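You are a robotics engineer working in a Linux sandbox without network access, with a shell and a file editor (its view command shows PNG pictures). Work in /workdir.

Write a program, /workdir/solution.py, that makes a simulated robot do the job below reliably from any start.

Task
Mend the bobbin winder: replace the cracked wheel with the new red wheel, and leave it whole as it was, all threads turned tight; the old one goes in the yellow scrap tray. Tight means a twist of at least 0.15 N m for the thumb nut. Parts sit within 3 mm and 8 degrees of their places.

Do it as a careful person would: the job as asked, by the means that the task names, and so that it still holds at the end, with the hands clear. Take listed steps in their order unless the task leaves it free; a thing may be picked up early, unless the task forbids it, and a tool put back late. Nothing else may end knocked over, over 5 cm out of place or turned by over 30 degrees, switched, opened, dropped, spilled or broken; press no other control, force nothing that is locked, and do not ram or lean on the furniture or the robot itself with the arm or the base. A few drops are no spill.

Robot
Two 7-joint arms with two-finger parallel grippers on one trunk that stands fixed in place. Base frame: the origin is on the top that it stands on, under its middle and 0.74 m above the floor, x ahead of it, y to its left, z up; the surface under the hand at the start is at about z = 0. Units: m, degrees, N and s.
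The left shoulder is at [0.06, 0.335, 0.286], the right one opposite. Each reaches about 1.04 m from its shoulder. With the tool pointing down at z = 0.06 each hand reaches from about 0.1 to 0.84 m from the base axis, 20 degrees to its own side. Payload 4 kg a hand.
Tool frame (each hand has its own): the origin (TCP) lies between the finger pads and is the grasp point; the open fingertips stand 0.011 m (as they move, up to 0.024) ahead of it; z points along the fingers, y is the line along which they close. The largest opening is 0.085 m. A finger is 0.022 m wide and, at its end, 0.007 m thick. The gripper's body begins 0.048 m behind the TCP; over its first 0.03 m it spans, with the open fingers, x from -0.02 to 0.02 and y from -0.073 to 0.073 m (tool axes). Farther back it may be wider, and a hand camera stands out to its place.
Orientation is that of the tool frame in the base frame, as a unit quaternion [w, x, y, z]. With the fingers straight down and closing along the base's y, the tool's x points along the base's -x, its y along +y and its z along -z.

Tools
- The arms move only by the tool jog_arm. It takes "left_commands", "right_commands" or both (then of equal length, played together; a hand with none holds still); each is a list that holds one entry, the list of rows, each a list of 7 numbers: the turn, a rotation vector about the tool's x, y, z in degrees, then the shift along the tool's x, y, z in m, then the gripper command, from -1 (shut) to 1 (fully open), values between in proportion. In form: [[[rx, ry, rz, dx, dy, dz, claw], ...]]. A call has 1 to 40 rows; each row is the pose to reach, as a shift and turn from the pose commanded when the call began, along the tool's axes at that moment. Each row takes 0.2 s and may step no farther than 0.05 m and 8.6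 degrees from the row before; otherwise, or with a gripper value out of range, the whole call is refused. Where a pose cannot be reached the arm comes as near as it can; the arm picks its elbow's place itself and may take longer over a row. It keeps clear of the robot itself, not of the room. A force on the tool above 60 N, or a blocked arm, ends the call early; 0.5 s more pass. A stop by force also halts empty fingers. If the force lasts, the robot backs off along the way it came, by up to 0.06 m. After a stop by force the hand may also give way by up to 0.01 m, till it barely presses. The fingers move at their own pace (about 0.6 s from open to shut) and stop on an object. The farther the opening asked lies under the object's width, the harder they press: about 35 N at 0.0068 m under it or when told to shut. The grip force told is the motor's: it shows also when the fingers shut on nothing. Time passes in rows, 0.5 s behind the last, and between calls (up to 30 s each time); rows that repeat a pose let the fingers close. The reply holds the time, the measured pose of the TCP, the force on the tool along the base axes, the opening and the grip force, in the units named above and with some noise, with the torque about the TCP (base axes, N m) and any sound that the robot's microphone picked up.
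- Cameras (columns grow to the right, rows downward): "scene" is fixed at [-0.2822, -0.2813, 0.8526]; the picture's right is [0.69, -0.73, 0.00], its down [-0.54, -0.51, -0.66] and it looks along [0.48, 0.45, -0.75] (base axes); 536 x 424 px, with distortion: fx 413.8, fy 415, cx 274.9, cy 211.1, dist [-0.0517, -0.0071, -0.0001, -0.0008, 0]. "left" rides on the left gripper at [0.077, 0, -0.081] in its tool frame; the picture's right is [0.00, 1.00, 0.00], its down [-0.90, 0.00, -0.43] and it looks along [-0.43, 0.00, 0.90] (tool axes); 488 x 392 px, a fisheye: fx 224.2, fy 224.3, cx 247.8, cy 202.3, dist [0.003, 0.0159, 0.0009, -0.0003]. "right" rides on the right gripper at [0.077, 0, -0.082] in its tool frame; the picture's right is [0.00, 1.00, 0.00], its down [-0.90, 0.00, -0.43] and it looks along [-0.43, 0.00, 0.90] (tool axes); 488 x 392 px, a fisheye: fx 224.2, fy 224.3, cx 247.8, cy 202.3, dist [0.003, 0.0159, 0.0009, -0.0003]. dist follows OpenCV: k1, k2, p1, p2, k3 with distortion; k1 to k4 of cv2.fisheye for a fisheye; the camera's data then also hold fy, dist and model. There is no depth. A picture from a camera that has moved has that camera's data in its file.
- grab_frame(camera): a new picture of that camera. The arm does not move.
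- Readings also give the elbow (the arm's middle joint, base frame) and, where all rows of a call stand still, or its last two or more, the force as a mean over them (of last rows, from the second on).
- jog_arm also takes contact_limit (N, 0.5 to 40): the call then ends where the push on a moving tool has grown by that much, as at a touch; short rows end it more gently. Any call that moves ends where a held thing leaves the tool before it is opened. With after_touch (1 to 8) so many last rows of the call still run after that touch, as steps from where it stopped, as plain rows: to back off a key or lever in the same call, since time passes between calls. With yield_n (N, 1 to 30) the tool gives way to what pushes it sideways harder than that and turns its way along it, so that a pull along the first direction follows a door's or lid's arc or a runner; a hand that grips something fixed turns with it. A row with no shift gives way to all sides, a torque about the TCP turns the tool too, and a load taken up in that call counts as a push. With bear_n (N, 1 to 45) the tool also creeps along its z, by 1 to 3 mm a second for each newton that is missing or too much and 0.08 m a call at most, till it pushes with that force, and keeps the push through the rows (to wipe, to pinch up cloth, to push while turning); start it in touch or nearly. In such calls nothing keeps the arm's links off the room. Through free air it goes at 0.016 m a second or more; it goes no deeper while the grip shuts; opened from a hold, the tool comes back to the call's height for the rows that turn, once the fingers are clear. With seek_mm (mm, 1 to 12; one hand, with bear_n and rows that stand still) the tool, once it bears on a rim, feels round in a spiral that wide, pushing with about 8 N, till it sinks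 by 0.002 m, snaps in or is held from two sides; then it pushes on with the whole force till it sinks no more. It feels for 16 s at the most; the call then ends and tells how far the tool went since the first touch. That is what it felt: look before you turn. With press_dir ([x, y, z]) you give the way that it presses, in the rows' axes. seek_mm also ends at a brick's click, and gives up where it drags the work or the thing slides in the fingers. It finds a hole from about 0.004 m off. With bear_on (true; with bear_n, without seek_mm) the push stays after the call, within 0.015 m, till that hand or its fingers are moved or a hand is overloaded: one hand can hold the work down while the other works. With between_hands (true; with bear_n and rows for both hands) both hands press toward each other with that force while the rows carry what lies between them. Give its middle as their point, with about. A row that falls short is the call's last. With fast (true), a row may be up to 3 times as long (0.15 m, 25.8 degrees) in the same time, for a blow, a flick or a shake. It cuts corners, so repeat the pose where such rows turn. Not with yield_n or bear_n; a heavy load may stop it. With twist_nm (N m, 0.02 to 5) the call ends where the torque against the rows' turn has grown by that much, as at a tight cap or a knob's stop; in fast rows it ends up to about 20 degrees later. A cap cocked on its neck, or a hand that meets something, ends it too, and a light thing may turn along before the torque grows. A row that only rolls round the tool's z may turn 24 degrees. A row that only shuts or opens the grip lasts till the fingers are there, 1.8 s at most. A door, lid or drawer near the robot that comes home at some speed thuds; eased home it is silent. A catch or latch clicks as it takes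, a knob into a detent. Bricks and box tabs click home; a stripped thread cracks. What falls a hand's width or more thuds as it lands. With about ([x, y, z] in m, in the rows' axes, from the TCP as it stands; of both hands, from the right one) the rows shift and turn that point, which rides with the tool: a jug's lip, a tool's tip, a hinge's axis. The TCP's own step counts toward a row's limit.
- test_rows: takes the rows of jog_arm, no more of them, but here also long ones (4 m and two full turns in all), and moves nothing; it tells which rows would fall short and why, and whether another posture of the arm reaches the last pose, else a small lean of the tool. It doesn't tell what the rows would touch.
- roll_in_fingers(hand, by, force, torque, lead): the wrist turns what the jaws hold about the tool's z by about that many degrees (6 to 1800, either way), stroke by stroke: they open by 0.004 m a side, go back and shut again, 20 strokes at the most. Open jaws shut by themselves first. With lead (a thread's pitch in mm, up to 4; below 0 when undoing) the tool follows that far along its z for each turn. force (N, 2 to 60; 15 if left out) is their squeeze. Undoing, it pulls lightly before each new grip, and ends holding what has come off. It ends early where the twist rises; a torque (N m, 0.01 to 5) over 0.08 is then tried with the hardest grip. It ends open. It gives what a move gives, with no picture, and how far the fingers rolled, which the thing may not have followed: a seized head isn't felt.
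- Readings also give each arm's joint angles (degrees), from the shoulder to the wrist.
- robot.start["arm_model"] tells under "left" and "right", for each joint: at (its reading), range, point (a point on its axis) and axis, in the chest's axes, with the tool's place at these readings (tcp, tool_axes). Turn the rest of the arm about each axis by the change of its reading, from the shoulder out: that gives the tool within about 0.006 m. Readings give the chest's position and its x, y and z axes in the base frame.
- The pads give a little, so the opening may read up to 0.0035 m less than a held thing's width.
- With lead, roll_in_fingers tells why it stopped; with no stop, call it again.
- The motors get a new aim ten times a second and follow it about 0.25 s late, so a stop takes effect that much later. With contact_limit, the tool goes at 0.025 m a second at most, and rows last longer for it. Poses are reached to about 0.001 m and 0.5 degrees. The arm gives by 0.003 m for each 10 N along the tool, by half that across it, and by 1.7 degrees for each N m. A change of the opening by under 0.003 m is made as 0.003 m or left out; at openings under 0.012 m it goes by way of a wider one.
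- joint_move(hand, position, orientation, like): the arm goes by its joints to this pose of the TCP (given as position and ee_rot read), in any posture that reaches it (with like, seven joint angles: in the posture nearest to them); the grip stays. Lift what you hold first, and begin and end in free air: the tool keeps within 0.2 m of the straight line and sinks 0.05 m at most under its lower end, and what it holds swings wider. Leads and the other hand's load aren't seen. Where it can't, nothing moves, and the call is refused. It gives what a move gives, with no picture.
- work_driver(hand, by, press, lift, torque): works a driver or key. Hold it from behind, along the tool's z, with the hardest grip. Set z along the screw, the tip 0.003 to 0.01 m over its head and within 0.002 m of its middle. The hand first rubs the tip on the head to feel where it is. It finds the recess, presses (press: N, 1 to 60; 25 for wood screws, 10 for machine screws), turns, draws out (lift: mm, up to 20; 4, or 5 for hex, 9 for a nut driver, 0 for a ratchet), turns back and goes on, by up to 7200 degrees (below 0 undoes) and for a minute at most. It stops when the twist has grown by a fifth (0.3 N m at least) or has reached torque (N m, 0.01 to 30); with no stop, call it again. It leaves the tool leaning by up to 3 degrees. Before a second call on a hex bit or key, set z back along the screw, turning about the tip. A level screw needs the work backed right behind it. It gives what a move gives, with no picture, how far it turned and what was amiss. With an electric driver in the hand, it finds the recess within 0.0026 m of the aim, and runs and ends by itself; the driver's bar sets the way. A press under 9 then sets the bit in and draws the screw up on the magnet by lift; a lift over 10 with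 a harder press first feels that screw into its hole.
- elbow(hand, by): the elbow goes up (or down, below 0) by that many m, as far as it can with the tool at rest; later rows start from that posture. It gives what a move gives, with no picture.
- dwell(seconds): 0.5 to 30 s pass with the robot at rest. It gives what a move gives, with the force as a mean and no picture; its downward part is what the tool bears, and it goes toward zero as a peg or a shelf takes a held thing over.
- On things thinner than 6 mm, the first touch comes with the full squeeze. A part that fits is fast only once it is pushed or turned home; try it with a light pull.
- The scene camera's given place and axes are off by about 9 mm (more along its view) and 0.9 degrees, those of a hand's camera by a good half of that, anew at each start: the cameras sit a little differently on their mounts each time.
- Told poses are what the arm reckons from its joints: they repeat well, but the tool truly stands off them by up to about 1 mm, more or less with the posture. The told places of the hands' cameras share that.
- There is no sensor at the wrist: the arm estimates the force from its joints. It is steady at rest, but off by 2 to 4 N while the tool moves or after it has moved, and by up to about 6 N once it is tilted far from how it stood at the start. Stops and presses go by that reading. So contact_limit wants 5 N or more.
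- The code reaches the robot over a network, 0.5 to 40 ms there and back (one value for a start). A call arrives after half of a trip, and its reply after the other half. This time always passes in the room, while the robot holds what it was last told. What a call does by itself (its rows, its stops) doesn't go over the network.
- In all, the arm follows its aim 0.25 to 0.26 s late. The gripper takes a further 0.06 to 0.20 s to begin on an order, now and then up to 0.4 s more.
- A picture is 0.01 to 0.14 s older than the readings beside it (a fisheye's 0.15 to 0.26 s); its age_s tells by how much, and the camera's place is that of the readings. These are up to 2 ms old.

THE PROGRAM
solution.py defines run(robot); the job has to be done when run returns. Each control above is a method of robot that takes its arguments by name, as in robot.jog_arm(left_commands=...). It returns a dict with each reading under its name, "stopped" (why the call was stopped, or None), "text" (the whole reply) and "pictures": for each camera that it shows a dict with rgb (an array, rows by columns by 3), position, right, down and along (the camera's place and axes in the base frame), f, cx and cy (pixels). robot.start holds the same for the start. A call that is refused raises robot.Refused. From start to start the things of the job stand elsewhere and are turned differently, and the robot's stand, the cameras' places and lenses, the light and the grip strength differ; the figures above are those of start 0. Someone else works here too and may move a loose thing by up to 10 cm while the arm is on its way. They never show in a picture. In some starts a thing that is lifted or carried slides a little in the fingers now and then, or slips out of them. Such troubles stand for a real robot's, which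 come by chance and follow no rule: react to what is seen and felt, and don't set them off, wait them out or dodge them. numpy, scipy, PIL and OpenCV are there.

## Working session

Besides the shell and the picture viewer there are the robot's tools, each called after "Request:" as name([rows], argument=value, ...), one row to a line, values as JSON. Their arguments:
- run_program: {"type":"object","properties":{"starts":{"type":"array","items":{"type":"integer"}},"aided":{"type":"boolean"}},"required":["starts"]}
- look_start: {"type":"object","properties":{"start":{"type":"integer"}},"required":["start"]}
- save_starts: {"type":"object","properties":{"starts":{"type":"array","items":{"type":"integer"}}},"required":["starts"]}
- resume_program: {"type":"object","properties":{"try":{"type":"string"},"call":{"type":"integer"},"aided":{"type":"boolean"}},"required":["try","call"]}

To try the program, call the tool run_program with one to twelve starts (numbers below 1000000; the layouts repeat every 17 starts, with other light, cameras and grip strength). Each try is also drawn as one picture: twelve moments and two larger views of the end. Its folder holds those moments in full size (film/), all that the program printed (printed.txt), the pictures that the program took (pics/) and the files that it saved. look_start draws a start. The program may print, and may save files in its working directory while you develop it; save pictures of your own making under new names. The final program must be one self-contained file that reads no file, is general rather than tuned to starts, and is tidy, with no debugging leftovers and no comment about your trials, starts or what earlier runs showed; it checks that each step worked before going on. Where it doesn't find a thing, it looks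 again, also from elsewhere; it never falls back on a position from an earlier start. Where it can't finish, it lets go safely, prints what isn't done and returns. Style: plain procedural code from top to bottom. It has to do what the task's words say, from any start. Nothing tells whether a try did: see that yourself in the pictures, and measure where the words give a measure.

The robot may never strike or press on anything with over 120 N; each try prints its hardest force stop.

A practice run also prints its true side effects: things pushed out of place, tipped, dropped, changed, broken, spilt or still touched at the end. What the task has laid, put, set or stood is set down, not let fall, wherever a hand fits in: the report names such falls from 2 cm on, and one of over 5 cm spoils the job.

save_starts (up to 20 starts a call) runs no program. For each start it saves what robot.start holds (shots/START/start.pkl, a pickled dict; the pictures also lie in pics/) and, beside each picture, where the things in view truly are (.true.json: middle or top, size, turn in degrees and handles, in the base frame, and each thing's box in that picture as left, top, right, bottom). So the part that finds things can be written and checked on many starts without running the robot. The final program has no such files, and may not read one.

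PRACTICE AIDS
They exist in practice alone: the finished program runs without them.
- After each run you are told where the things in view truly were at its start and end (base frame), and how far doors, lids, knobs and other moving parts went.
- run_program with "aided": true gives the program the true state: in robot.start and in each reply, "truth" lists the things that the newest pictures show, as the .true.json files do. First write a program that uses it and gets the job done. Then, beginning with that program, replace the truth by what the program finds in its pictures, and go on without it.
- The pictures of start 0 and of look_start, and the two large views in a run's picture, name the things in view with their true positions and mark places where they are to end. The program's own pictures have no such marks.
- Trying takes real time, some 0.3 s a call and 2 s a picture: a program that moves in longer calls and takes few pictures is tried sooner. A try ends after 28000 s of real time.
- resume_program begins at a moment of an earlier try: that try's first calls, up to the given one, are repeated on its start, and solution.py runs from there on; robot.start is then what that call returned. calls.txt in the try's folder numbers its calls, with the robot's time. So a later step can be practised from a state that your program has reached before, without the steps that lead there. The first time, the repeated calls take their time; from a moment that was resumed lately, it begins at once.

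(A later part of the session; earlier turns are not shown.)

```bash
cd /workdir; cat src/s3_motion.py
```

```text
# ---------------------------------------------------------------- the parts

def part(shape, seen, width, height, seat=None, engages=0.0, length=0.0, grip=0, turns=0, metal=False):
    """A part's template and the score at which it counts as seen; its width in the jaws and its
    height; its seat (along the winder, height) and how far it slides onto its pin there; the yaw
    of its grip against the winder's; and how far round its yaw has to be looked for."""
    half = width / 2
    rim = oblong(length / 2, half, 0, 9, 2) if length else circle(half, 0, 8)
    around = oblong(length / 2 + 0.01, half + 0.012, 0, 9, 1) if length else circle(1.3 * half + 0.008, 0)
    face = [(circle(0.6 * half, height, 8), GREY, 0.3)] if metal else []
    return SimpleNamespace(
        shape=shape, seen=seen, on_table=with_colours(shape, [(around, WOOD, 0.3), *face]),
        seen_on_table=seen + (0.58 if metal else 0.38), rim=rim[:, :3], width=width, height=height,
        seat=seat, engages=engages, length=length, grip=grip, turns=turns)


PARTS = {
    "bobbin": part(BOBBIN, 0.3, 0.020, 0.012, (0.043, 0.044), 0.013, metal=True),
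    "crank": part(CRANK, 0.6, 0.040, 0.032, (-0.029, 0.044), 0.010, grip=90, turns=180),
    "first nut": part(NUT, 0.3, 0.026, 0.015, (-0.090, 0.043), 0.009, metal=True),
    "second nut": part(NUT, 0.3, 0.026, 0.015, (0.090, 0.043), 0.009, metal=True),
    "cover": part(COVER, 0.45, 0.044, 0.009, (0.0, 0.034), 0.023, length=0.208, turns=180),
    "cracked wheel": part(OLD_WHEEL, 0.45, 0.034, 0.012, (0.016, 0.014), 0.012),
    "red wheel": part(NEW_WHEEL, 0.6, 0.034, 0.012, (0.016, 0.014), 0.012)}
THINGS = {**PARTS, "tray": part(TRAY, 0.55, 0.09, 0.025, length=0.11, turns=90)}
NUTS = ("first nut", "second nut")
TRAY_FLOOR = 0.004
THREAD_PITCH = 0.001
THREAD_LENGTH = 0.006


class Setback(Exception):
    """A step has gone wrong and may be tried again."""


class Stuck(Exception):
    """The job cannot go on."""


# ---------------------------------------------------------------- room to move

SHOULDERS = {"left": np.array([0.06, 0.333, 0.286]), "right": np.array([0.06, -0.333, 0.286])}
UPPER_ARM, FOREARM, WRIST_TO_TCP = 0.42, 0.314, 0.31
CAMERA_AT = np.array([0.077, 0, -0.081])
WIDE_OPEN = 0.085
HIGH = 0.37
BENCH_HALVES = (0.59, 0.455)
MAP_CORNER, MAP_CELL, MAP_SIZE = np.array([-0.2, -0.7]), 0.004, (225, 350)


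def block(place, x, y, half_x, half_y, rounding, top):
    """An upright box with rounded corners that stands on the table."""
    return [*placed(place, [[x, y, 0]])[0, :2], place[3], half_x, half_y, rounding, place[2] + top]


def blocks_of(name, place):
    if name == "winder":
        pins = [(-0.09, 0.008, 0.034), (0.09, 0.008, 0.034), (-0.09, 0.003, 0.052), (0.09, 0.003, 0.052),
                (-0.029, 0.028, 0.026), (-0.029, 0.005, 0.054), (0.016, 0.003, 0.026),
                (0.043, 0.009, 0.026), (0.043, 0.003, 0.057)]
        return [block(place, 0, 0, 0.11, 0.035, 0, 0.012), block(place, 0, 0, 0.127, 0.008, 0, 0.006),
                *[block(place, u, 0, 0, 0, radius, top) for u, radius, top in pins]]
    if name == "tray":
        return [block(place, 0, 0, 0.055, 0.045, 0, TRAY_FLOOR),
                *[block(place, s * 0.0535, 0, 0.0015, 0.045, 0, 0.025) for s in (-1, 1)],
                *[block(place, 0, s * 0.0435, 0.055, 0.0015, 0, 0.025) for s in (-1, 1)]]
    if name == "leaflet":
        return [block(place, 0, (0.2 + front) / 2, 0.215, (0.2 - front) / 2, 0, min(0.27, 1.73 * front + 0.03))
                for front in np.arange(0, 0.15, 0.02)]
    thing = PARTS[name]
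    if thing.length:
        return [block(place, 0, 0, thing.length / 2, thing.width / 2, 0, thing.height)]
    return [block(place, 0, 0, 0, 0, thing.width / 2, thing.height)]


def obstacles(job, skip=()):
    """The robot's own columns and all that is known on the table. The hands keep high until the
    winder is found, and from then on to the stretch of bench round it, as walls may lie beyond."""
    mast = [[0, 0, 0, 0, 0, 0.05, 0.1], [-0.02, -0.005, 0, 0.06, 0, 0.03, 0.9]]
    blocks = mast + [[*shoulder[:2], 0, 0, 0, 0.055, 0.7] for shoulder in SHOULDERS.values()]
    if "winder" not in job.places:
        return np.array([*blocks, [0, 0, 0, 2, 2, 0, 0.29]])
    for side in (-1, 1):
        blocks += [block(job.places["winder"], side * (BENCH_HALVES[0] + 1), 0, 1, 1, 0, 1),
                   block(job.places["winder"], 0, side * (BENCH_HALVES[1] + 1), 1, 1, 0, 1)]
    return np.array(blocks + [row for name, place in job.places.items() if name not in skip
                              for row in blocks_of(name, place)])


def beside(points, blocks):
    """Level distance of each point from each block; below zero inside."""
    points, blocks = np.float32(points), np.float32(blocks)
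    x, y = points[..., None, 0] - blocks[:, 0], points[..., None, 1] - blocks[:, 1]
    c, s = heading(blocks[:, 2]).T
    u, v = abs(c * x + s * y) - blocks[:, 3], abs(c * y - s * x) - blocks[:, 4]
    return outside_corner(u, v) - blocks[:, 5]


def outside_corner(u, v):
    """Signed distance from the quarter plane where u and v are below zero."""
    return np.sqrt(np.maximum(u, 0) ** 2 + np.maximum(v, 0) ** 2) + np.minimum(np.maximum(u, v), 0)


def surface_under(points, blocks, within=0.0):
    return np.max((beside(points, blocks) < within) * blocks[:, 6], axis=-1)


def bare_room(job, points):
    """How far each point is from anything that did not look like bare table at first."""
    cells = np.clip(np.round((points[..., :2] - MAP_CORNER) / MAP_CELL).astype(int), 0, np.array(MAP_SIZE) - 1)
    return job.bare[cells[..., 0], cells[..., 1]]


def tool_axes(poses):
    (cy, sy), (cp, sp) = np.moveaxis(heading(poses[..., 3]), -1, 0), np.moveaxis(heading(poses[..., 4]), -1, 0)
    x, z = np.stack([cp * cy, cp * sy, sp], -1), np.stack([sp * cy, sp * sy, -cp], -1)
    return np.stack([x, np.cross(z, x), z], -1)


def tips_ahead(opening):
    return np.interp(opening, [0.026, 0.044, 0.06, WIDE_OPEN], [0.0242, 0.0224, 0.0195, 0.0112])


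def hand_balls(arm, opening):
    """The hand and its load as balls (x, y, z, radius) in the tool frame."""
    half, tip = opening / 2, tips_ahead(opening)
    finger = [(0.007, half + 0.004, tip - 0.004, 0.004), (-0.007, half + 0.004, tip - 0.004, 0.004),
              (0, half + 0.005, tip - 0.02, 0.011), (0, half + 0.012, tip - 0.045, 0.018),
              (0, 0.046, -0.065, 0.028)]
    balls = [(x, s * y, z, radius) for x, y, z, radius in finger for s in (-1, 1)]
    balls += [(0.08, 0, -0.09, 0.028)] + [(0, 0, z, 0.047) for z in (-0.11, -0.17, -0.24, -0.31)]
    if arm.load:
        rim = placed([0.0, 0, -arm.load.droop, arm.load.turn], PARTS[arm.load.name].rim) * [1, -1, -1]
        balls += [(*point, 0) for point in rim + arm.load.offset]
    return np.array(balls)


def gaps(poses, balls, blocks):
    """How far the hand is from each block at each of the poses."""
    balls, blocks, rows = np.float32(balls), np.float32(blocks), []
    for batch in batches(np.float32(poses), 100):
        points = batch[:, None, :3] + balls[:, :3] @ tool_axes(batch).transpose(0, 2, 1)
        rows.append((outside_corner(beside(points, blocks), points[..., 2:] - blocks[:, 6]) - balls[:, 3:]).min(axis=1))
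    return np.vstack(rows)


def clearance(poses, balls, blocks):
    return gaps(poses, balls, blocks).min(axis=1)


def wrists(arm, poses):
    return poses[..., :3] - WRIST_TO_TCP * tool_axes(poses)[..., 2] - arm.shoulder


def wrist_turn(arm, poses):
    """The hand's yaw against the line from its shoulder: about the angle of the last joint."""
    return wrap(poses[..., 3] - bearing(wrists(arm, poses)))


def unwound(arm, poses):
    """The poses with yaws between which the wrist can turn without passing its stop."""
    poses = np.array(poses)
    poses[:, 3] = bearing(wrists(arm, poses)) + wrist_turn(arm, poses)
    return poses


def in_reach(arm, poses):
    """Whether the arm can take the poses without leaning its upper arm backward."""
    wrist = wrists(arm, poses)
    span = np.linalg.norm(wrist, axis=-1)
    bend = np.arccos(np.clip((UPPER_ARM ** 2 + span ** 2 - FOREARM ** 2) / (2 * UPPER_ARM * span), -1, 1))
    rise = np.degrees(np.arcsin(wrist[..., 2] / span) + bend)
    return (span > 0.25) & (span < 0.722) & (rise < 88) & (abs(wrist_turn(arm, poses)) < 160)


# ---------------------------------------------------------------- moving a hand

def make_arm(robot, name):
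    arm = SimpleNamespace(robot=robot, name=name, shoulder=SHOULDERS[name], opening=WIDE_OPEN,
                          load=None, mount=np.zeros(6), calibrated=False)
    take_reading(arm, robot.start, 1)
    return arm


def take_reading(arm, reply, trust):
    """Note the measured pose, and draw the reckoned commanded pose that much toward it."""
    w, x, y, z = reply[arm.name + "_ee_rot"]
    arm.position, arm.rotation = np.array(reply[arm.name + "_position"]), Rotation.from_quat([x, y, z, w])
    arm.width = reply[arm.name + "_gripper_width"]
    if trust == 1:
        arm.aim = arm.position, arm.rotation
    elif trust:
        shift, turn = arm.position - arm.aim[0], (arm.rotation * arm.aim[1].inv()).as_rotvec()
        trust = 1 if np.linalg.norm(shift) > 0.0018 or np.linalg.norm(turn) > 0.02 else trust
        arm.aim = arm.aim[0] + trust * shift, Rotation.from_rotvec(trust * turn) * arm.aim[1]


def pose_of(position, rotation):
    axes = rotation.as_matrix()
    return np.array([*position, bearing(axes[:, 1]) + 90, np.degrees(np.arcsin(axes[2, 0]))])


def measured(arm):
    return pose_of(arm.position, arm.rotation)


def raised(pose, by):
    return pose + np.array([0, 0, by, 0, 0])


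def at_height(pose, z):
    return np.array([pose[0], pose[1], z, pose[3], pose[4]])


def path(arm, corners, step=0.03, turn=8.0):
    """The poses of rows that run through the corners."""
    corners, poses = unwound(arm, corners), []
    for start, end in zip(corners, corners[1:]):
        change = end - start
        count = np.ceil(max(np.linalg.norm(change[:3]) / step, np.linalg.norm(change[3:]) / turn, 1e-6))
        poses += [start + change * (i + 1) / count for i in range(int(count))]
    return np.array(poses)


def rows_for(arm, poses, opening):
    position, rotation = arm.aim
    turns = (rotation.inv() * Rotation.from_matrix(tool_axes(poses))).as_rotvec(degrees=True)
    shifts = rotation.inv().apply(poses[:, :3] - position)
    return np.column_stack([turns, shifts, np.full(len(poses), 2 * opening / WIDE_OPEN - 1)]).tolist()


def jog(arm, rows, trust, **options):
    reply = arm.robot.jog_arm(**{arm.name + "_commands": [rows]}, **options)
    position, rotation = arm.aim
    arm.aim = position + rotation.apply(rows[-1][3:6]), rotation * Rotation.from_rotvec(rows[-1][:3], degrees=True)
    cut_short = reply["stopped"] or "out of reach" in reply["text"] or "bear_n" in options
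    take_reading(arm, reply, 1 if cut_short else trust)
    return reply["stopped"]


def still_rows(arm, count):
    return [[0.0] * 6 + [2 * arm.opening / WIDE_OPEN - 1]] * count


def follow(job, arm, poses, opening=None, free=True, **options):
    """Set the grip, then run through the poses. Tells why the arm stopped early, if it did."""
    lead, stopped = 0, None
    if opening is not None and opening != arm.opening:
        arm.opening, lead = opening, 1
    while (len(poses) or lead) and not stopped:
        batch, poses = poses[:40 - lead], poses[40 - lead:]
        rows = still_rows(arm, lead) + (rows_for(arm, batch, arm.opening) if len(batch) else [])
        stopped, lead = jog(arm, rows, 0.4 if free else 0, **options), 0
        check_load(job, arm)
    return stopped


def astray(job, name, what):
    """Note that a thing may now lie anywhere near its last place, and give the setback for it."""
    job.threaded.pop(name, None)
    job.seated.discard(name)
    job.lost.add(name)
    return Setback(f"the {name} {what}")


def check_load(job, arm):
    if arm.load and arm.width < PARTS[arm.load.name].width - 0.006:
        name, place = arm.load.name, load_place(arm)
        place[2] = min(place[2], surface_under(place, obstacles(job)))
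        job.places[name], arm.load = place, None
        raise astray(job, name, "slipped out of the fingers")


def load_place(arm):
    return np.array([*(arm.position + arm.rotation.apply(arm.load.offset)), measured(arm)[3] + arm.load.turn])


def grip(job, arm, opening):
    follow(job, arm, [], opening, free=False)


def move(job, arm, corners, opening=None, step=0.03):
    """Go through the corners in free air, with a short rest at each."""
    poses = path(arm, [pose_of(*arm.aim), *np.repeat(corners, 2, axis=0)], step)
    if follow(job, arm, poses, opening) or np.linalg.norm(arm.position - corners[-1][:3]) > 0.008:
        raise Setback(f"the {arm.name} hand did not get where it was sent")


def feel(job, arm, corner, end, limit, slow=0.0015):
    """Go to the corner and, slowly, on to the end, but stop at a touch. Tells if it touched."""
    poses = np.vstack([path(arm, [pose_of(*arm.aim), corner], 0.005), path(arm, [corner, end], slow)])
    return bool(follow(job, arm, poses, free=False, contact_limit=limit))


def rise(job, arm):
    """Go straight up until the hand and its load are over the winder's height."""
    here = pose_of(*arm.aim)
    if here[2] < 0.115:
        follow(job, arm, path(arm, [here, at_height(here, 0.12)], 0.01))


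# ---------------------------------------------------------------- finding the way

def scatter(job, ends, count):
    """Random poses about the way between two poses."""
    shares = np.clip(job.chance.uniform(-0.3, 1.3, (count, 4)), 0, 1)[:, [0, 0, 1, 2, 3]]
    spread = job.chance.choice([0, 0.3, 1], (count, 3))[:, [0, 0, 1, 2, 2]] * [0.11, 0.11, 0.12, 70, 0]
    strays = spread * job.chance.normal(size=(count, 5))
    strays[:, 2] = abs(strays[:, 2])
    return ends[0] + shares * (ends[1] - ends[0]) + strays


def find_route(job, arm, goal, opening, count):
    """The corners of the cheapest clear way to the goal by so many random poses, or None.

    A way costs more where room is scarce and where a load is carried high or off the bare table.
    """
    balls, blocks = hand_balls(arm, opening), obstacles(job)
    ends = unwound(arm, [pose_of(*arm.aim), goal])
    least = np.minimum(0.005, gaps(ends, balls, blocks).min(axis=0) - 0.002)
    vias = unwound(arm, scatter(job, ends, count))
    nodes = np.vstack([ends, vias[in_reach(arm, vias) & (clearance(vias, balls, blocks) > 0.005)]])
    scaled = nodes * [1, 1, 1, 0.0016, 0.005]
    lengths = cdist(scaled, scaled)
    linked = np.argsort(np.argsort(lengths, axis=1), axis=1) < 12
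    linked[:2] = True
    starts, stops = np.nonzero(np.triu(linked | linked.T, 1))
    counts = (lengths[starts, stops] / 0.012).astype(int) + 1
    legs = np.repeat(np.arange(len(counts)), counts)
    shares = np.concatenate([(np.arange(n) + 0.5) / n for n in counts])
    poses = nodes[starts[legs]] + shares[:, None] * (nodes[stops] - nodes[starts])[legs]
    rooms = gaps(poses, balls, blocks)
    room = rooms.min(axis=1)
    tolls = 1 + 3 * ramp(room, 0.03, 0.012) + 30 * ramp(room, 0.012, 0.004) + 300 * ~in_reach(arm, poses)
    if arm.load:
        open_table = np.minimum(beside(poses, blocks).min(axis=1), bare_room(job, poses))
        tolls += poses[:, 2] / 0.04 + 6 * ramp(open_table, 0.04, 0.01)
    tolls[np.any(rooms < least, axis=1)] = np.inf
    costs = np.full(lengths.shape, np.inf)
    costs[starts, stops] = (lengths[starts, stops] + 1e-6) * np.bincount(legs, tolls) / counts + 0.08
    total, onward = dijkstra(costs, directed=False, indices=1, return_predecessors=True)
    if total[0] > 25:
        return None
    route = [onward[0]]
    while route[-1] != 1:
        route.append(onward[route[-1]])
    return nodes[route]


def robot_agrees(arm, corners):
    poses = path(arm, [pose_of(*arm.aim), *corners], 0.2, 45)
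    reply = arm.robot.test_rows(**{arm.name + "_commands": [rows_for(arm, poses, arm.opening)]})
    return "every row is in reach" in reply["text"]


def travel(job, arm, goal, opening=WIDE_OPEN, lift=0.0):
    """Go to `lift` over the goal, if there is a way there and on down. Tells whether there was."""
    for count in (150, 450):
        corners = find_route(job, arm, raised(goal, lift), arm.width if arm.load else opening, count)
        if corners is not None and robot_agrees(arm, [*corners, goal]):
            move(job, arm, corners, *((None, 0.022) if arm.load else (opening, 0.035)))
            return True
    return False


def ranked(job, arm, poses, costs, opening, lift, skip=(), least=0.0):
    """Those of the poses that have room and are in reach, the best first. After setbacks the
    order is shuffled a little, so that another try takes another way."""
    costs = costs + (wrist_turn(arm, poses) / 130) ** 2 + abs(poses[:, 4]) / 15
    usable = np.flatnonzero(in_reach(arm, poses) & in_reach(arm, raised(poses, lift)))
    usable = usable[np.argsort(costs[usable])[:6000]]
    poses, costs = poses[usable], costs[usable]
    balls, blocks = hand_balls(arm, opening), obstacles(job, skip)
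    room, body_room = clearance(poses, balls, blocks), clearance(poses, balls[balls[:, 3] > 0.015], blocks)
    costs += 2 * ramp(room, 0.004, -0.002) - 60 * np.minimum(room, 0.012) - 40 * np.minimum(body_room, 0.03)
    costs += 0.3 * max(0, job.setbacks - 1) * job.chance.random(len(costs))
    return poses[room >= least][np.argsort(costs[room >= least])]


def approach(job, arm, poses, costs, opening, lift, skip=(), least=0.0):
    """Go to `lift` over the best of the poses that there is a way to. Gives that pose, or None."""
    poses = ranked(job, arm, poses, costs, opening, lift, skip, least)
    for _ in range(12):
        if not len(poses):
            break
        best = poses[0]
        if travel(job, arm, best, opening, lift):
            return best
        poses = poses[(np.hypot(*(poses[:, :2] - best[:2]).T) > 0.03) | (poses[:, 4] != best[4])
                      | (abs(wrap(poses[:, 3] - best[3])) > 20)]
    return None


def go_home(job, arm):
    if not travel(job, arm, arm.home):
        raise Setback(f"there is no clear way back for the {arm.name} hand")


def use(job, arm):
    """Only one hand at a time is over the table."""
    if job.active is not arm:
        go_home(job, job.active)
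        job.active = arm
```

```bash
cd /workdir; sed -n 1,380p src/s4_job.py
```

```text
# ---------------------------------------------------------------- getting to know the table

OUTLOOKS = [(0.27, 0.15), (0.38, 0.03), (0.2, 0.08)]
ALL_YAWS = np.arange(0, 360, 15)


def look(arm):
    return make_view(arm.robot.grab_frame(camera=arm.name)["pictures"][arm.name], arm.mount)


def look_round(job, arm, outlook):
    """Three pictures from high over the table, across from the arm's shoulder."""
    side = -np.sign(arm.shoulder[1])
    spot = np.array([outlook[0], side * outlook[1]])
    views = []
    for turn in (80, 0, -80):
        travel(job, arm, np.array([*spot, HIGH, bearing(spot - arm.shoulder[:2]) + side * turn, 0]))
        views.append(look(arm))
    return views


def look_at(job, arm, place, way):
    """A picture of a place from close by and a little to one side, as far as the arm gets there."""
    ticks = np.arange(-0.28, 0.29, 0.04)
    poses = grid(place[0] + ticks, place[1] + ticks, [0.13, 0.16, 0.19], ALL_YAWS[::2], [-25, 0, 25])
    axes = tool_axes(poses)
    cameras = poses[:, :3] + axes @ CAMERA_AT
    x, y, z = np.einsum("ij,ijk->ki", [*place[:2], 0] - cameras, axes)
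    misplaced = np.linalg.norm(cameras - [*(place[:2] + 0.08 * heading(way)), 0.23], axis=1)
    costs = 30 * misplaced + 10 * np.arctan2(x, z) ** 2 + 3 * np.arctan2(y, z) ** 2
    approach(job, arm, poses, costs, WIDE_OPEN, 0, least=0.015)
    return look(arm)


def survey(job):
    """Find the winder and the leaflet that stands near it."""
    for outlook in OUTLOOKS:
        views = look_round(job, job.worker, outlook)
        winder, score = locate(views, WINDER, (0.3, 0, 0, 0), (0.3, 0.6, 0, 180), 0.018)
        if score > 1.33:
            leaflet, score = locate(views, LEAFLET, winder, (0.4, 0.4, 0, 90), 0.03)
            job.places["winder"] = winder
            if score > 0.6:
                job.places["leaflet"] = leaflet
            return views
    raise Stuck("the winder was not found")


def seat_of(winder, name):
    along, z = PARTS[name].seat
    return np.array([*placed(winder, [[along, 0, z]])[0], winder[3]])


def fit_mount(views, winder):
    """The hand camera's error and the winder's place that best explain where its parts show."""
    fit = np.array([0, 0, 0, 0, 0, 0, winder[0], winder[1], np.radians(winder[3])])
    winder_of = lambda fit: np.array([fit[6], fit[7], 0, np.degrees(fit[8])])

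    def misfit(fit):
        misses = []
        for view, name, ray in sightings:
            position, axes = remounted(*view.told, fit[:6])
            seat, ray = seat_of(winder_of(fit), name), axes @ ray
            drop = seat[2] + 0.012 - position[2]
            misses.append((position + ray * drop / ray[2])[:2] - seat[:2])
        return np.concatenate([*misses, fit[:6] * [0.02, 0.02, 0.01, 0.01, 0.01, 0.01]])

    for reach in (0.004, 0.004, 0.002):
        sightings = []
        for view in views:
            view.position, view.axes = remounted(*view.told, fit[:6])
            seen = winder_of(fit)
            if not fit[:6].any():
                seen = locate([view], WINDER, seen, (0.03, 0.03, 0.03, 5), 0.006)[0]
            for name in ("bobbin", "crank", *NUTS):
                place, score = locate([view], PARTS[name].shape, seat_of(seen, name), (reach, reach, 0, 0), 0.002)
                if score > PARTS[name].seen:
                    sightings.append((view, name, (place[:3] + [0, 0, 0.012] - view.position) @ view.axes))
        result = least_squares(misfit, fit, loss="cauchy", f_scale=0.0005)
        fit = result.x
    if np.sum(np.hypot(*result.fun[:-6].reshape(-1, 2).T) < 0.0008) < 8:
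        raise Setback("the winder's parts were not seen well enough")
    return fit[:6], winder_of(fit)


def calibrate(job):
    """Look at the winder from close by, with the wrist turned every way."""
    arm, winder = job.worker, job.places["winder"]
    lengthwise = winder[3] + 180 * (abs(wrist_turn(arm, np.array([*winder, 0]))) > 90)
    side = np.sign(wrist_turn(arm, measured(arm))) or 1
    views = []
    for along, turn in ((-0.05, 90 * side), (0.05, 90 * side), (0, 0), (0.02, -90 * side)):
        changes = np.arange(-60, 61, 15)
        poses = np.array([[*placed(winder, [[along, 0, 0.125]])[0], lengthwise + turn + change, 0]
                          for change in changes])
        if approach(job, arm, poses, abs(changes) / 15, WIDE_OPEN, 0, least=0.005) is not None:
            views.append(look(arm))
    if len(views) < 3:
        raise Setback("the hand could not get over the winder")
    either_way = [locate(views, WINDER, winder + [0, 0, 0, flip], (0.024, 0.024, 0.018, 5), 0.008) for flip in (0, 180)]
    arm.mount, job.places["winder"] = fit_mount(views, best_of(either_way)[0])
    arm.calibrated = True


def map_bare_table(views):
    """For each cell of the table's plane, how far it is to the nearest that is not bare wood."""
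    cells = grid(range(MAP_SIZE[0]), range(MAP_SIZE[1])) * MAP_CELL + MAP_CORNER
    cells = np.pad(cells, ((0, 0), (0, 1))).reshape(*MAP_SIZE, 3)
    wood = [cv2.medianBlur(sample(view, view.colours[WOOD], cells), 3) > 0.5 for view in views]
    return MAP_CELL * cv2.distanceTransform(np.uint8(np.any(wood, axis=0)), cv2.DIST_L2, 5)


# ---------------------------------------------------------------- keeping track of loose things

def search_table(job, views, name, around, reach):
    """The best sighting of a thing on the table near a place, and by how much it counts as seen."""
    thing, blocks = THINGS[name], obstacles(job, [name])
    place, score = locate(views, thing.on_table, (*around[:2], 0, 0), (reach, reach, 0, thing.turns),
                          thing.width / 5, lambda places: surface_under(places, blocks) == 0)
    return place, score - thing.seen_on_table


def search_heaps(job, views, name, around, reach):
    """The same for a thing that has come to lie on or against another."""
    thing, blocks = THINGS[name], obstacles(job, [name, "leaflet"])
    blocks = blocks[(blocks[:, 6] < 0.1) & (beside(around, blocks) < 1.5 * reach + thing.shape.radius)]
    if not len(blocks):
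        return around, -1.0

    def supported(places):
        points = placed(places, np.vstack([0.5 * thing.rim, thing.rim]))
        lowest = surface_under(points[:, :len(thing.rim)], blocks).min(axis=1)
        highest = surface_under(points, blocks, 0.011).max(axis=1)
        return (highest > 0) & (places[:, 2] > lowest - 0.004) & (places[:, 2] < highest + 0.004)

    place, score = locate(views, thing.shape, (*around[:2], 0.03, 0), (reach, reach, 0.03, thing.turns),
                          thing.width / 5, supported)
    place[2] = max(0, place[2])
    return place, score - thing.seen - 0.08


def hunt(job, name):
    """Look for a thing from all round its last place, then from high over the whole table."""
    if not job.active.load:
        use(job, job.worker)
    arm, last = job.active, job.places[name]
    best = last, -1.0
    for outlook in (None, None, *OUTLOOKS):
        around = search_table(job, look_round(job, arm, outlook), name, last, 0.45)[0] if outlook else last
        views = [look_at(job, arm, around, way) for way in job.chance.uniform(0, 120) + np.array([0, 120, 240])]
        sightings = [search(job, views, name, around, 0.13) for search in (search_table, search_heaps)]
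        best = best_of([best, *sightings])
        if best[1] > 0:
            break
    if best[1] < -0.15:
        raise Stuck(f"the {name} was not found")
    job.places[name] = best[0]


def find(job, arm, name):
    """Look for a thing from over its last place, to make sure that it is still there."""
    last = job.places[name]
    place, margin = search_table(job, [look(arm)], name, last, 0.03)
    turned = wrap(2 * (place[3] - last[3])) / 2 if THINGS[name].length else 0
    if margin <= 0 or abs(turned) > 8 or apart(place, last) > (0.01 if arm.calibrated else 0.016):
        raise astray(job, name, "is not where it was")
    if arm.calibrated:
        job.places[name] = np.array([*place[:3], last[3] + turned]) if THINGS[name].length else place


def sight(view, name, place, reach):
    """The best sighting of a part very near a place and at its height, and its margin."""
    thing = PARTS[name]
    turn = thing.turns and np.degrees(reach / thing.shape.radius)
    place, score = locate([view], thing.shape, place, (reach, reach, 0, turn), 0.002)
    return place, score - thing.seen


def check_hold(arm):
    """Measure in a picture where the load sits between the fingers."""
    view, load, thing = look(arm), arm.load, PARTS[arm.load.name]
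    upright = arm.rotation.as_matrix() * [1, -1, -1]
    view.position, view.axes = (view.position - arm.position) @ upright, upright.T @ view.axes
    guess = np.array([*(load.offset * [1, -1, -1]), load.turn])
    turn = 2 if thing.length else thing.turns and 15
    place, score = locate([view], thing.shape, guess, (0.009, 0.0005, 0, turn), 0.001)
    lower, lower_score = locate([view], thing.shape, guess - [0, 0, 0.003, 0], (0.009, 0.0005, 0.003, turn), 0.0015)
    if lower_score > score + 0.06:
        place, score = lower, lower_score
    if score > 0.6 * thing.seen:
        load.offset, load.turn = place[:3] * [1, -1, -1], place[3]


# ---------------------------------------------------------------- picking up and setting down

ALL_PITCHES = (0, -8, 8, -16, 16, -24, 24, -32, 32)
TIP_GAP = 0.0025
CARRY_LIFT, SEAT_LIFT, LOOK_LIFT = 0.035, 0.05, 0.064


def grip_poses(place, width, yaws, pitches, shifts=(0,)):
    """Poses with the fingertips just over the underside of a part, shifted off its middle."""
    poses = grid([place[0]], [place[1]], [place[2] + TIP_GAP], yaws, pitches, shifts)
    poses, shifts, lean = poses[:, :5], poses[:, 5], np.sin(np.radians(poses[:, 4]))
    poses[:, :2] += (shifts + 0.008 * lean)[:, None] * heading(poses[:, 3])
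    poses[:, 2] += 0.009 * abs(lean)
    poses[:, :3] -= tips_ahead(width) * tool_axes(poses)[..., 2]
    return poses


def carrying(load, places, yaws, pitches):
    """Poses that bring a load to each of the places."""
    poses = np.array([[*place[:3], yaw, pitch] for place in places for yaw in yaws for pitch in pitches])
    poses[:, :3] -= tool_axes(poses) @ load.offset
    return poses


def approach_grip(job, arm, name, pitches, opening):
    """Go over the best grip on a part. Gives its pose, or None."""
    thing, place = PARTS[name], job.places[name]
    yaws, shares = place[3] - job.turns[name] + ALL_YAWS, np.array([0, -0.2, 0.2, -0.4, 0.4])
    if name in job.seated:
        pitches, shares = [0], shares[:1]
    if thing.length or (name in job.seated and name not in NUTS):
        yaws = yaws[0] + np.array([0, 180])
    poses = grip_poses(place, thing.width, yaws, pitches, shares * thing.shape.radius)
    costs = 2 * np.resize(abs(shares), len(poses))
    if thing.turns and name not in job.seated:
        costs += abs(wrap(poses[:, 3] - yaws[0])) / 15
    return approach(job, arm, poses, costs, opening, SEAT_LIFT if name in job.seated else LOOK_LIFT, [name], -0.002)


def close_on(job, arm, name, pose, opening):
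    """Feel down round a part and grip it."""
    move(job, arm, [raised(pose, 0.025)])
    for _ in range(2):
        if arm.position[2] > pose[2] + 0.003:
            feel(job, arm, at_height(pose, min(arm.position[2], pose[2] + 0.003)), pose, 8)
    if pose[2] + 0.003 < arm.position[2] < pose[2] + 0.006:
        move(job, arm, [raised(measured(arm), 0.001)])
    if arm.position[2] < pose[2] + 0.007:
        grip(job, arm, 0)
    if arm.opening or abs(arm.width - PARTS[name].width) > 0.004:
        grip(job, arm, opening)
        if name in job.threaded:
            raise Setback(f"the fingers did not close on the {name}")
        raise astray(job, name, "was not between the fingers")


def pick(job, arm, name, pitches):
    """Take a part up, unscrewing it if need be. Tells False if this hand cannot get at it."""
    use(job, arm)
    thing, planned = PARTS[name], job.places[name]
    opening = thing.width + (0.012 if name in job.threaded else 0.016 if arm.calibrated else 0.02)
    pose = approach_grip(job, arm, name, pitches, opening)
    if pose is None:
        return False
    if name not in job.seated | job.lost:
        find(job, arm, name)
    place = job.places[name]
    pose[:2] += place[:2] - planned[:2]
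    pose[3] += place[3] - planned[3] if thing.length else 0
    close_on(job, arm, name, pose, opening)
    if name in job.threaded:
        unscrew(job, arm, name, pose)
    else:
        hold(job, arm, name, place, pose[4])
        pull_free(job, arm, place, opening)
    if name in job.seated:
        job.seated.remove(name)
        job.turns[name] = arm.load.turn
    move(job, arm, [at_height(pose_of(*arm.aim), pose[2] + CARRY_LIFT + arm.load.droop)], step=0.012)
    return True


def hold(job, arm, name, place, pitch):
    """Note that the hand now has the part that was at the place, centred by the jaws. A part
    that lay on or against another may sit askew, with one side drooping."""
    thing = PARTS[name]
    del job.places[name]
    offset = arm.rotation.inv().apply(place[:3] - arm.position) * [1, 0, 1]
    turn = wrap(place[3] - measured(arm)[3])
    askew = name in job.lost and (place[2] > 0.002 or beside(placed(place, thing.rim), obstacles(job)).min() < 0.002)
    arm.load = SimpleNamespace(name=name, offset=offset, turn=180 * round(turn / 180) if thing.length else turn,
                               pitch=pitch, askew=askew, droop=0.005 + askew * (0.005 + thing.length / 10))
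    job.lost.discard(name)


def pull_free(job, arm, place, opening):
    """Ease a part off its pin, if it may be on one."""
    name, here = arm.load.name, measured(arm)
    if name in job.seated or arm.load.askew:
        if feel(job, arm, here, raised(here, PARTS[name].engages + 0.003), 16, 0.003):
            feel(job, arm, here, here, 8)
            let_go(job, arm, opening, place)
            raise Setback(f"the {name} did not come off") if name in job.seated else astray(job, name, "is caught")


def let_go(job, arm, opening, place):
    job.places[arm.load.name], arm.load = place, None
    grip(job, arm, opening)


def take(job, name, ways):
    """Pick a part up in the first of the ways (arm, pitches) that can. Tells whether one could."""
    if name in job.lost:
        hunt(job, name)
    return any(pick(job, arm, name, pitches) for arm, pitches in ways)


def set_down(job, arm, pose, floor, play):
    """Lower the load at the pose until it rests on something, and let go of it."""
    name, leeway = arm.load.name, arm.load.droop + 0.004
    for _ in range(3):
        touched = feel(job, arm, at_height(pose, min(arm.position[2], pose[2] + leeway)), raised(pose, -0.008), 6)
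        if arm.position[2] < pose[2] + leeway:
            break
    place = load_place(arm)
    if not touched or arm.position[2] > pose[2] + leeway:
        job.taken += blocks_of(name, place)
        raise Setback(f"there was no footing for the {name}")
    place[2] = floor
    let_go(job, arm, PARTS[name].width + play, place)
    move(job, arm, [raised(pose, SEAT_LIFT)], step=0.015)


def lean_needed(arm, places, pitches):
    """The least of the pitches with which a hand can grip at each place, with reach to spare."""
    outward, pitches = bearing(places[:, :2] - arm.shoulder[:2]), np.array(pitches)[:, None]
    poses = np.zeros((2, len(pitches), len(places), 5))
    poses[..., :2] = places[:, :2] + np.array([-0.01, 0.01])[:, None, None, None] * heading(outward)
    poses[..., 2], poses[..., 3], poses[..., 4] = 0.026, outward, pitches
    reached = (in_reach(arm, poses) & in_reach(arm, raised(poses, LOOK_LIFT))).all(axis=0)
    return np.where(reached, abs(pitches), np.inf).min(axis=0)


def parking_poses(job, arm, load, taker):
    """Poses that set a load on bare table in the taker's reach, and their costs. The working hand
    wants it near its seat, and the helping hand near the tray."""
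    thing, winder = PARTS[load.name], job.places["winder"]
    ticks = np.arange(-0.36, 0.361, 0.015)
    places = grid(winder[0] + ticks, winder[1] + ticks, [0], winder[3] + ALL_YAWS)
    leans = lean_needed(taker, places, [0] if taker is job.worker else ALL_PITCHES[:7])
    usable = np.isfinite(leans) & (bare_room(job, places) > thing.width / 2 + 0.015)
    places, leans, rims = places[usable], leans[usable], placed(places[usable], thing.rim)
    kept = [row for name, rows in job.reserved.items() if name != load.name for row in rows]
    blocks = np.vstack([obstacles(job), *job.taken, *kept])
    room = np.minimum(bare_room(job, rims), beside(rims, blocks).min(axis=-1)).min(axis=-1)
    poses = np.column_stack([places - [0, 0, 0, load.turn], np.full(len(places), load.pitch)])
    poses[:, :3] -= tool_axes(poses) @ load.offset
    near = job.seats[load.name] if taker is job.worker else job.places["tray"]
    costs = (8 * np.hypot(*(places[:, :2] - near[:2]).T) - 60 * np.minimum(room, 0.032) + leans / 30
             + 20 * np.maximum(0, 0.03 - places[:, 0]) + abs(wrist_turn(arm, poses) - wrist_turn(arm, measured(arm))) / 300)
    return poses[room > 0.015], costs[room > 0.015]


def reserve(job, name, taker):
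    """Keep the best spot for a part free of the parts that come off before it."""
    load = SimpleNamespace(name=name, offset=np.array([0, 0, 0.025]), turn=0, pitch=0)
    poses, costs = parking_poses(job, job.worker, load, taker)
    for pose in ranked(job, job.worker, poses, costs, PARTS[name].width + 0.016, LOOK_LIFT, least=0.008)[:1]:
        job.reserved[name] = blocks_of(name, np.array([*pose[:2], 0, pose[3]]))


def park(job, arm, taker):
    load = arm.load
    poses, costs = parking_poses(job, arm, load, taker)
    pose = approach(job, arm, poses, costs, PARTS[load.name].width + 0.016, CARRY_LIFT + load.droop, least=0.008)
    if pose is None:
        raise Setback(f"there is no room to set the {load.name} down")
    set_down(job, arm, pose, 0, 0.014)
    job.reserved.pop(load.name, None)


def fetch(job, name):
    """Get a part level into the working hand, by way of a handier spot if it lies awkwardly."""
    for _ in range(7):
        arm = job.active
        if arm.load and arm is job.worker and not arm.load.pitch and not arm.load.askew:
            return
```

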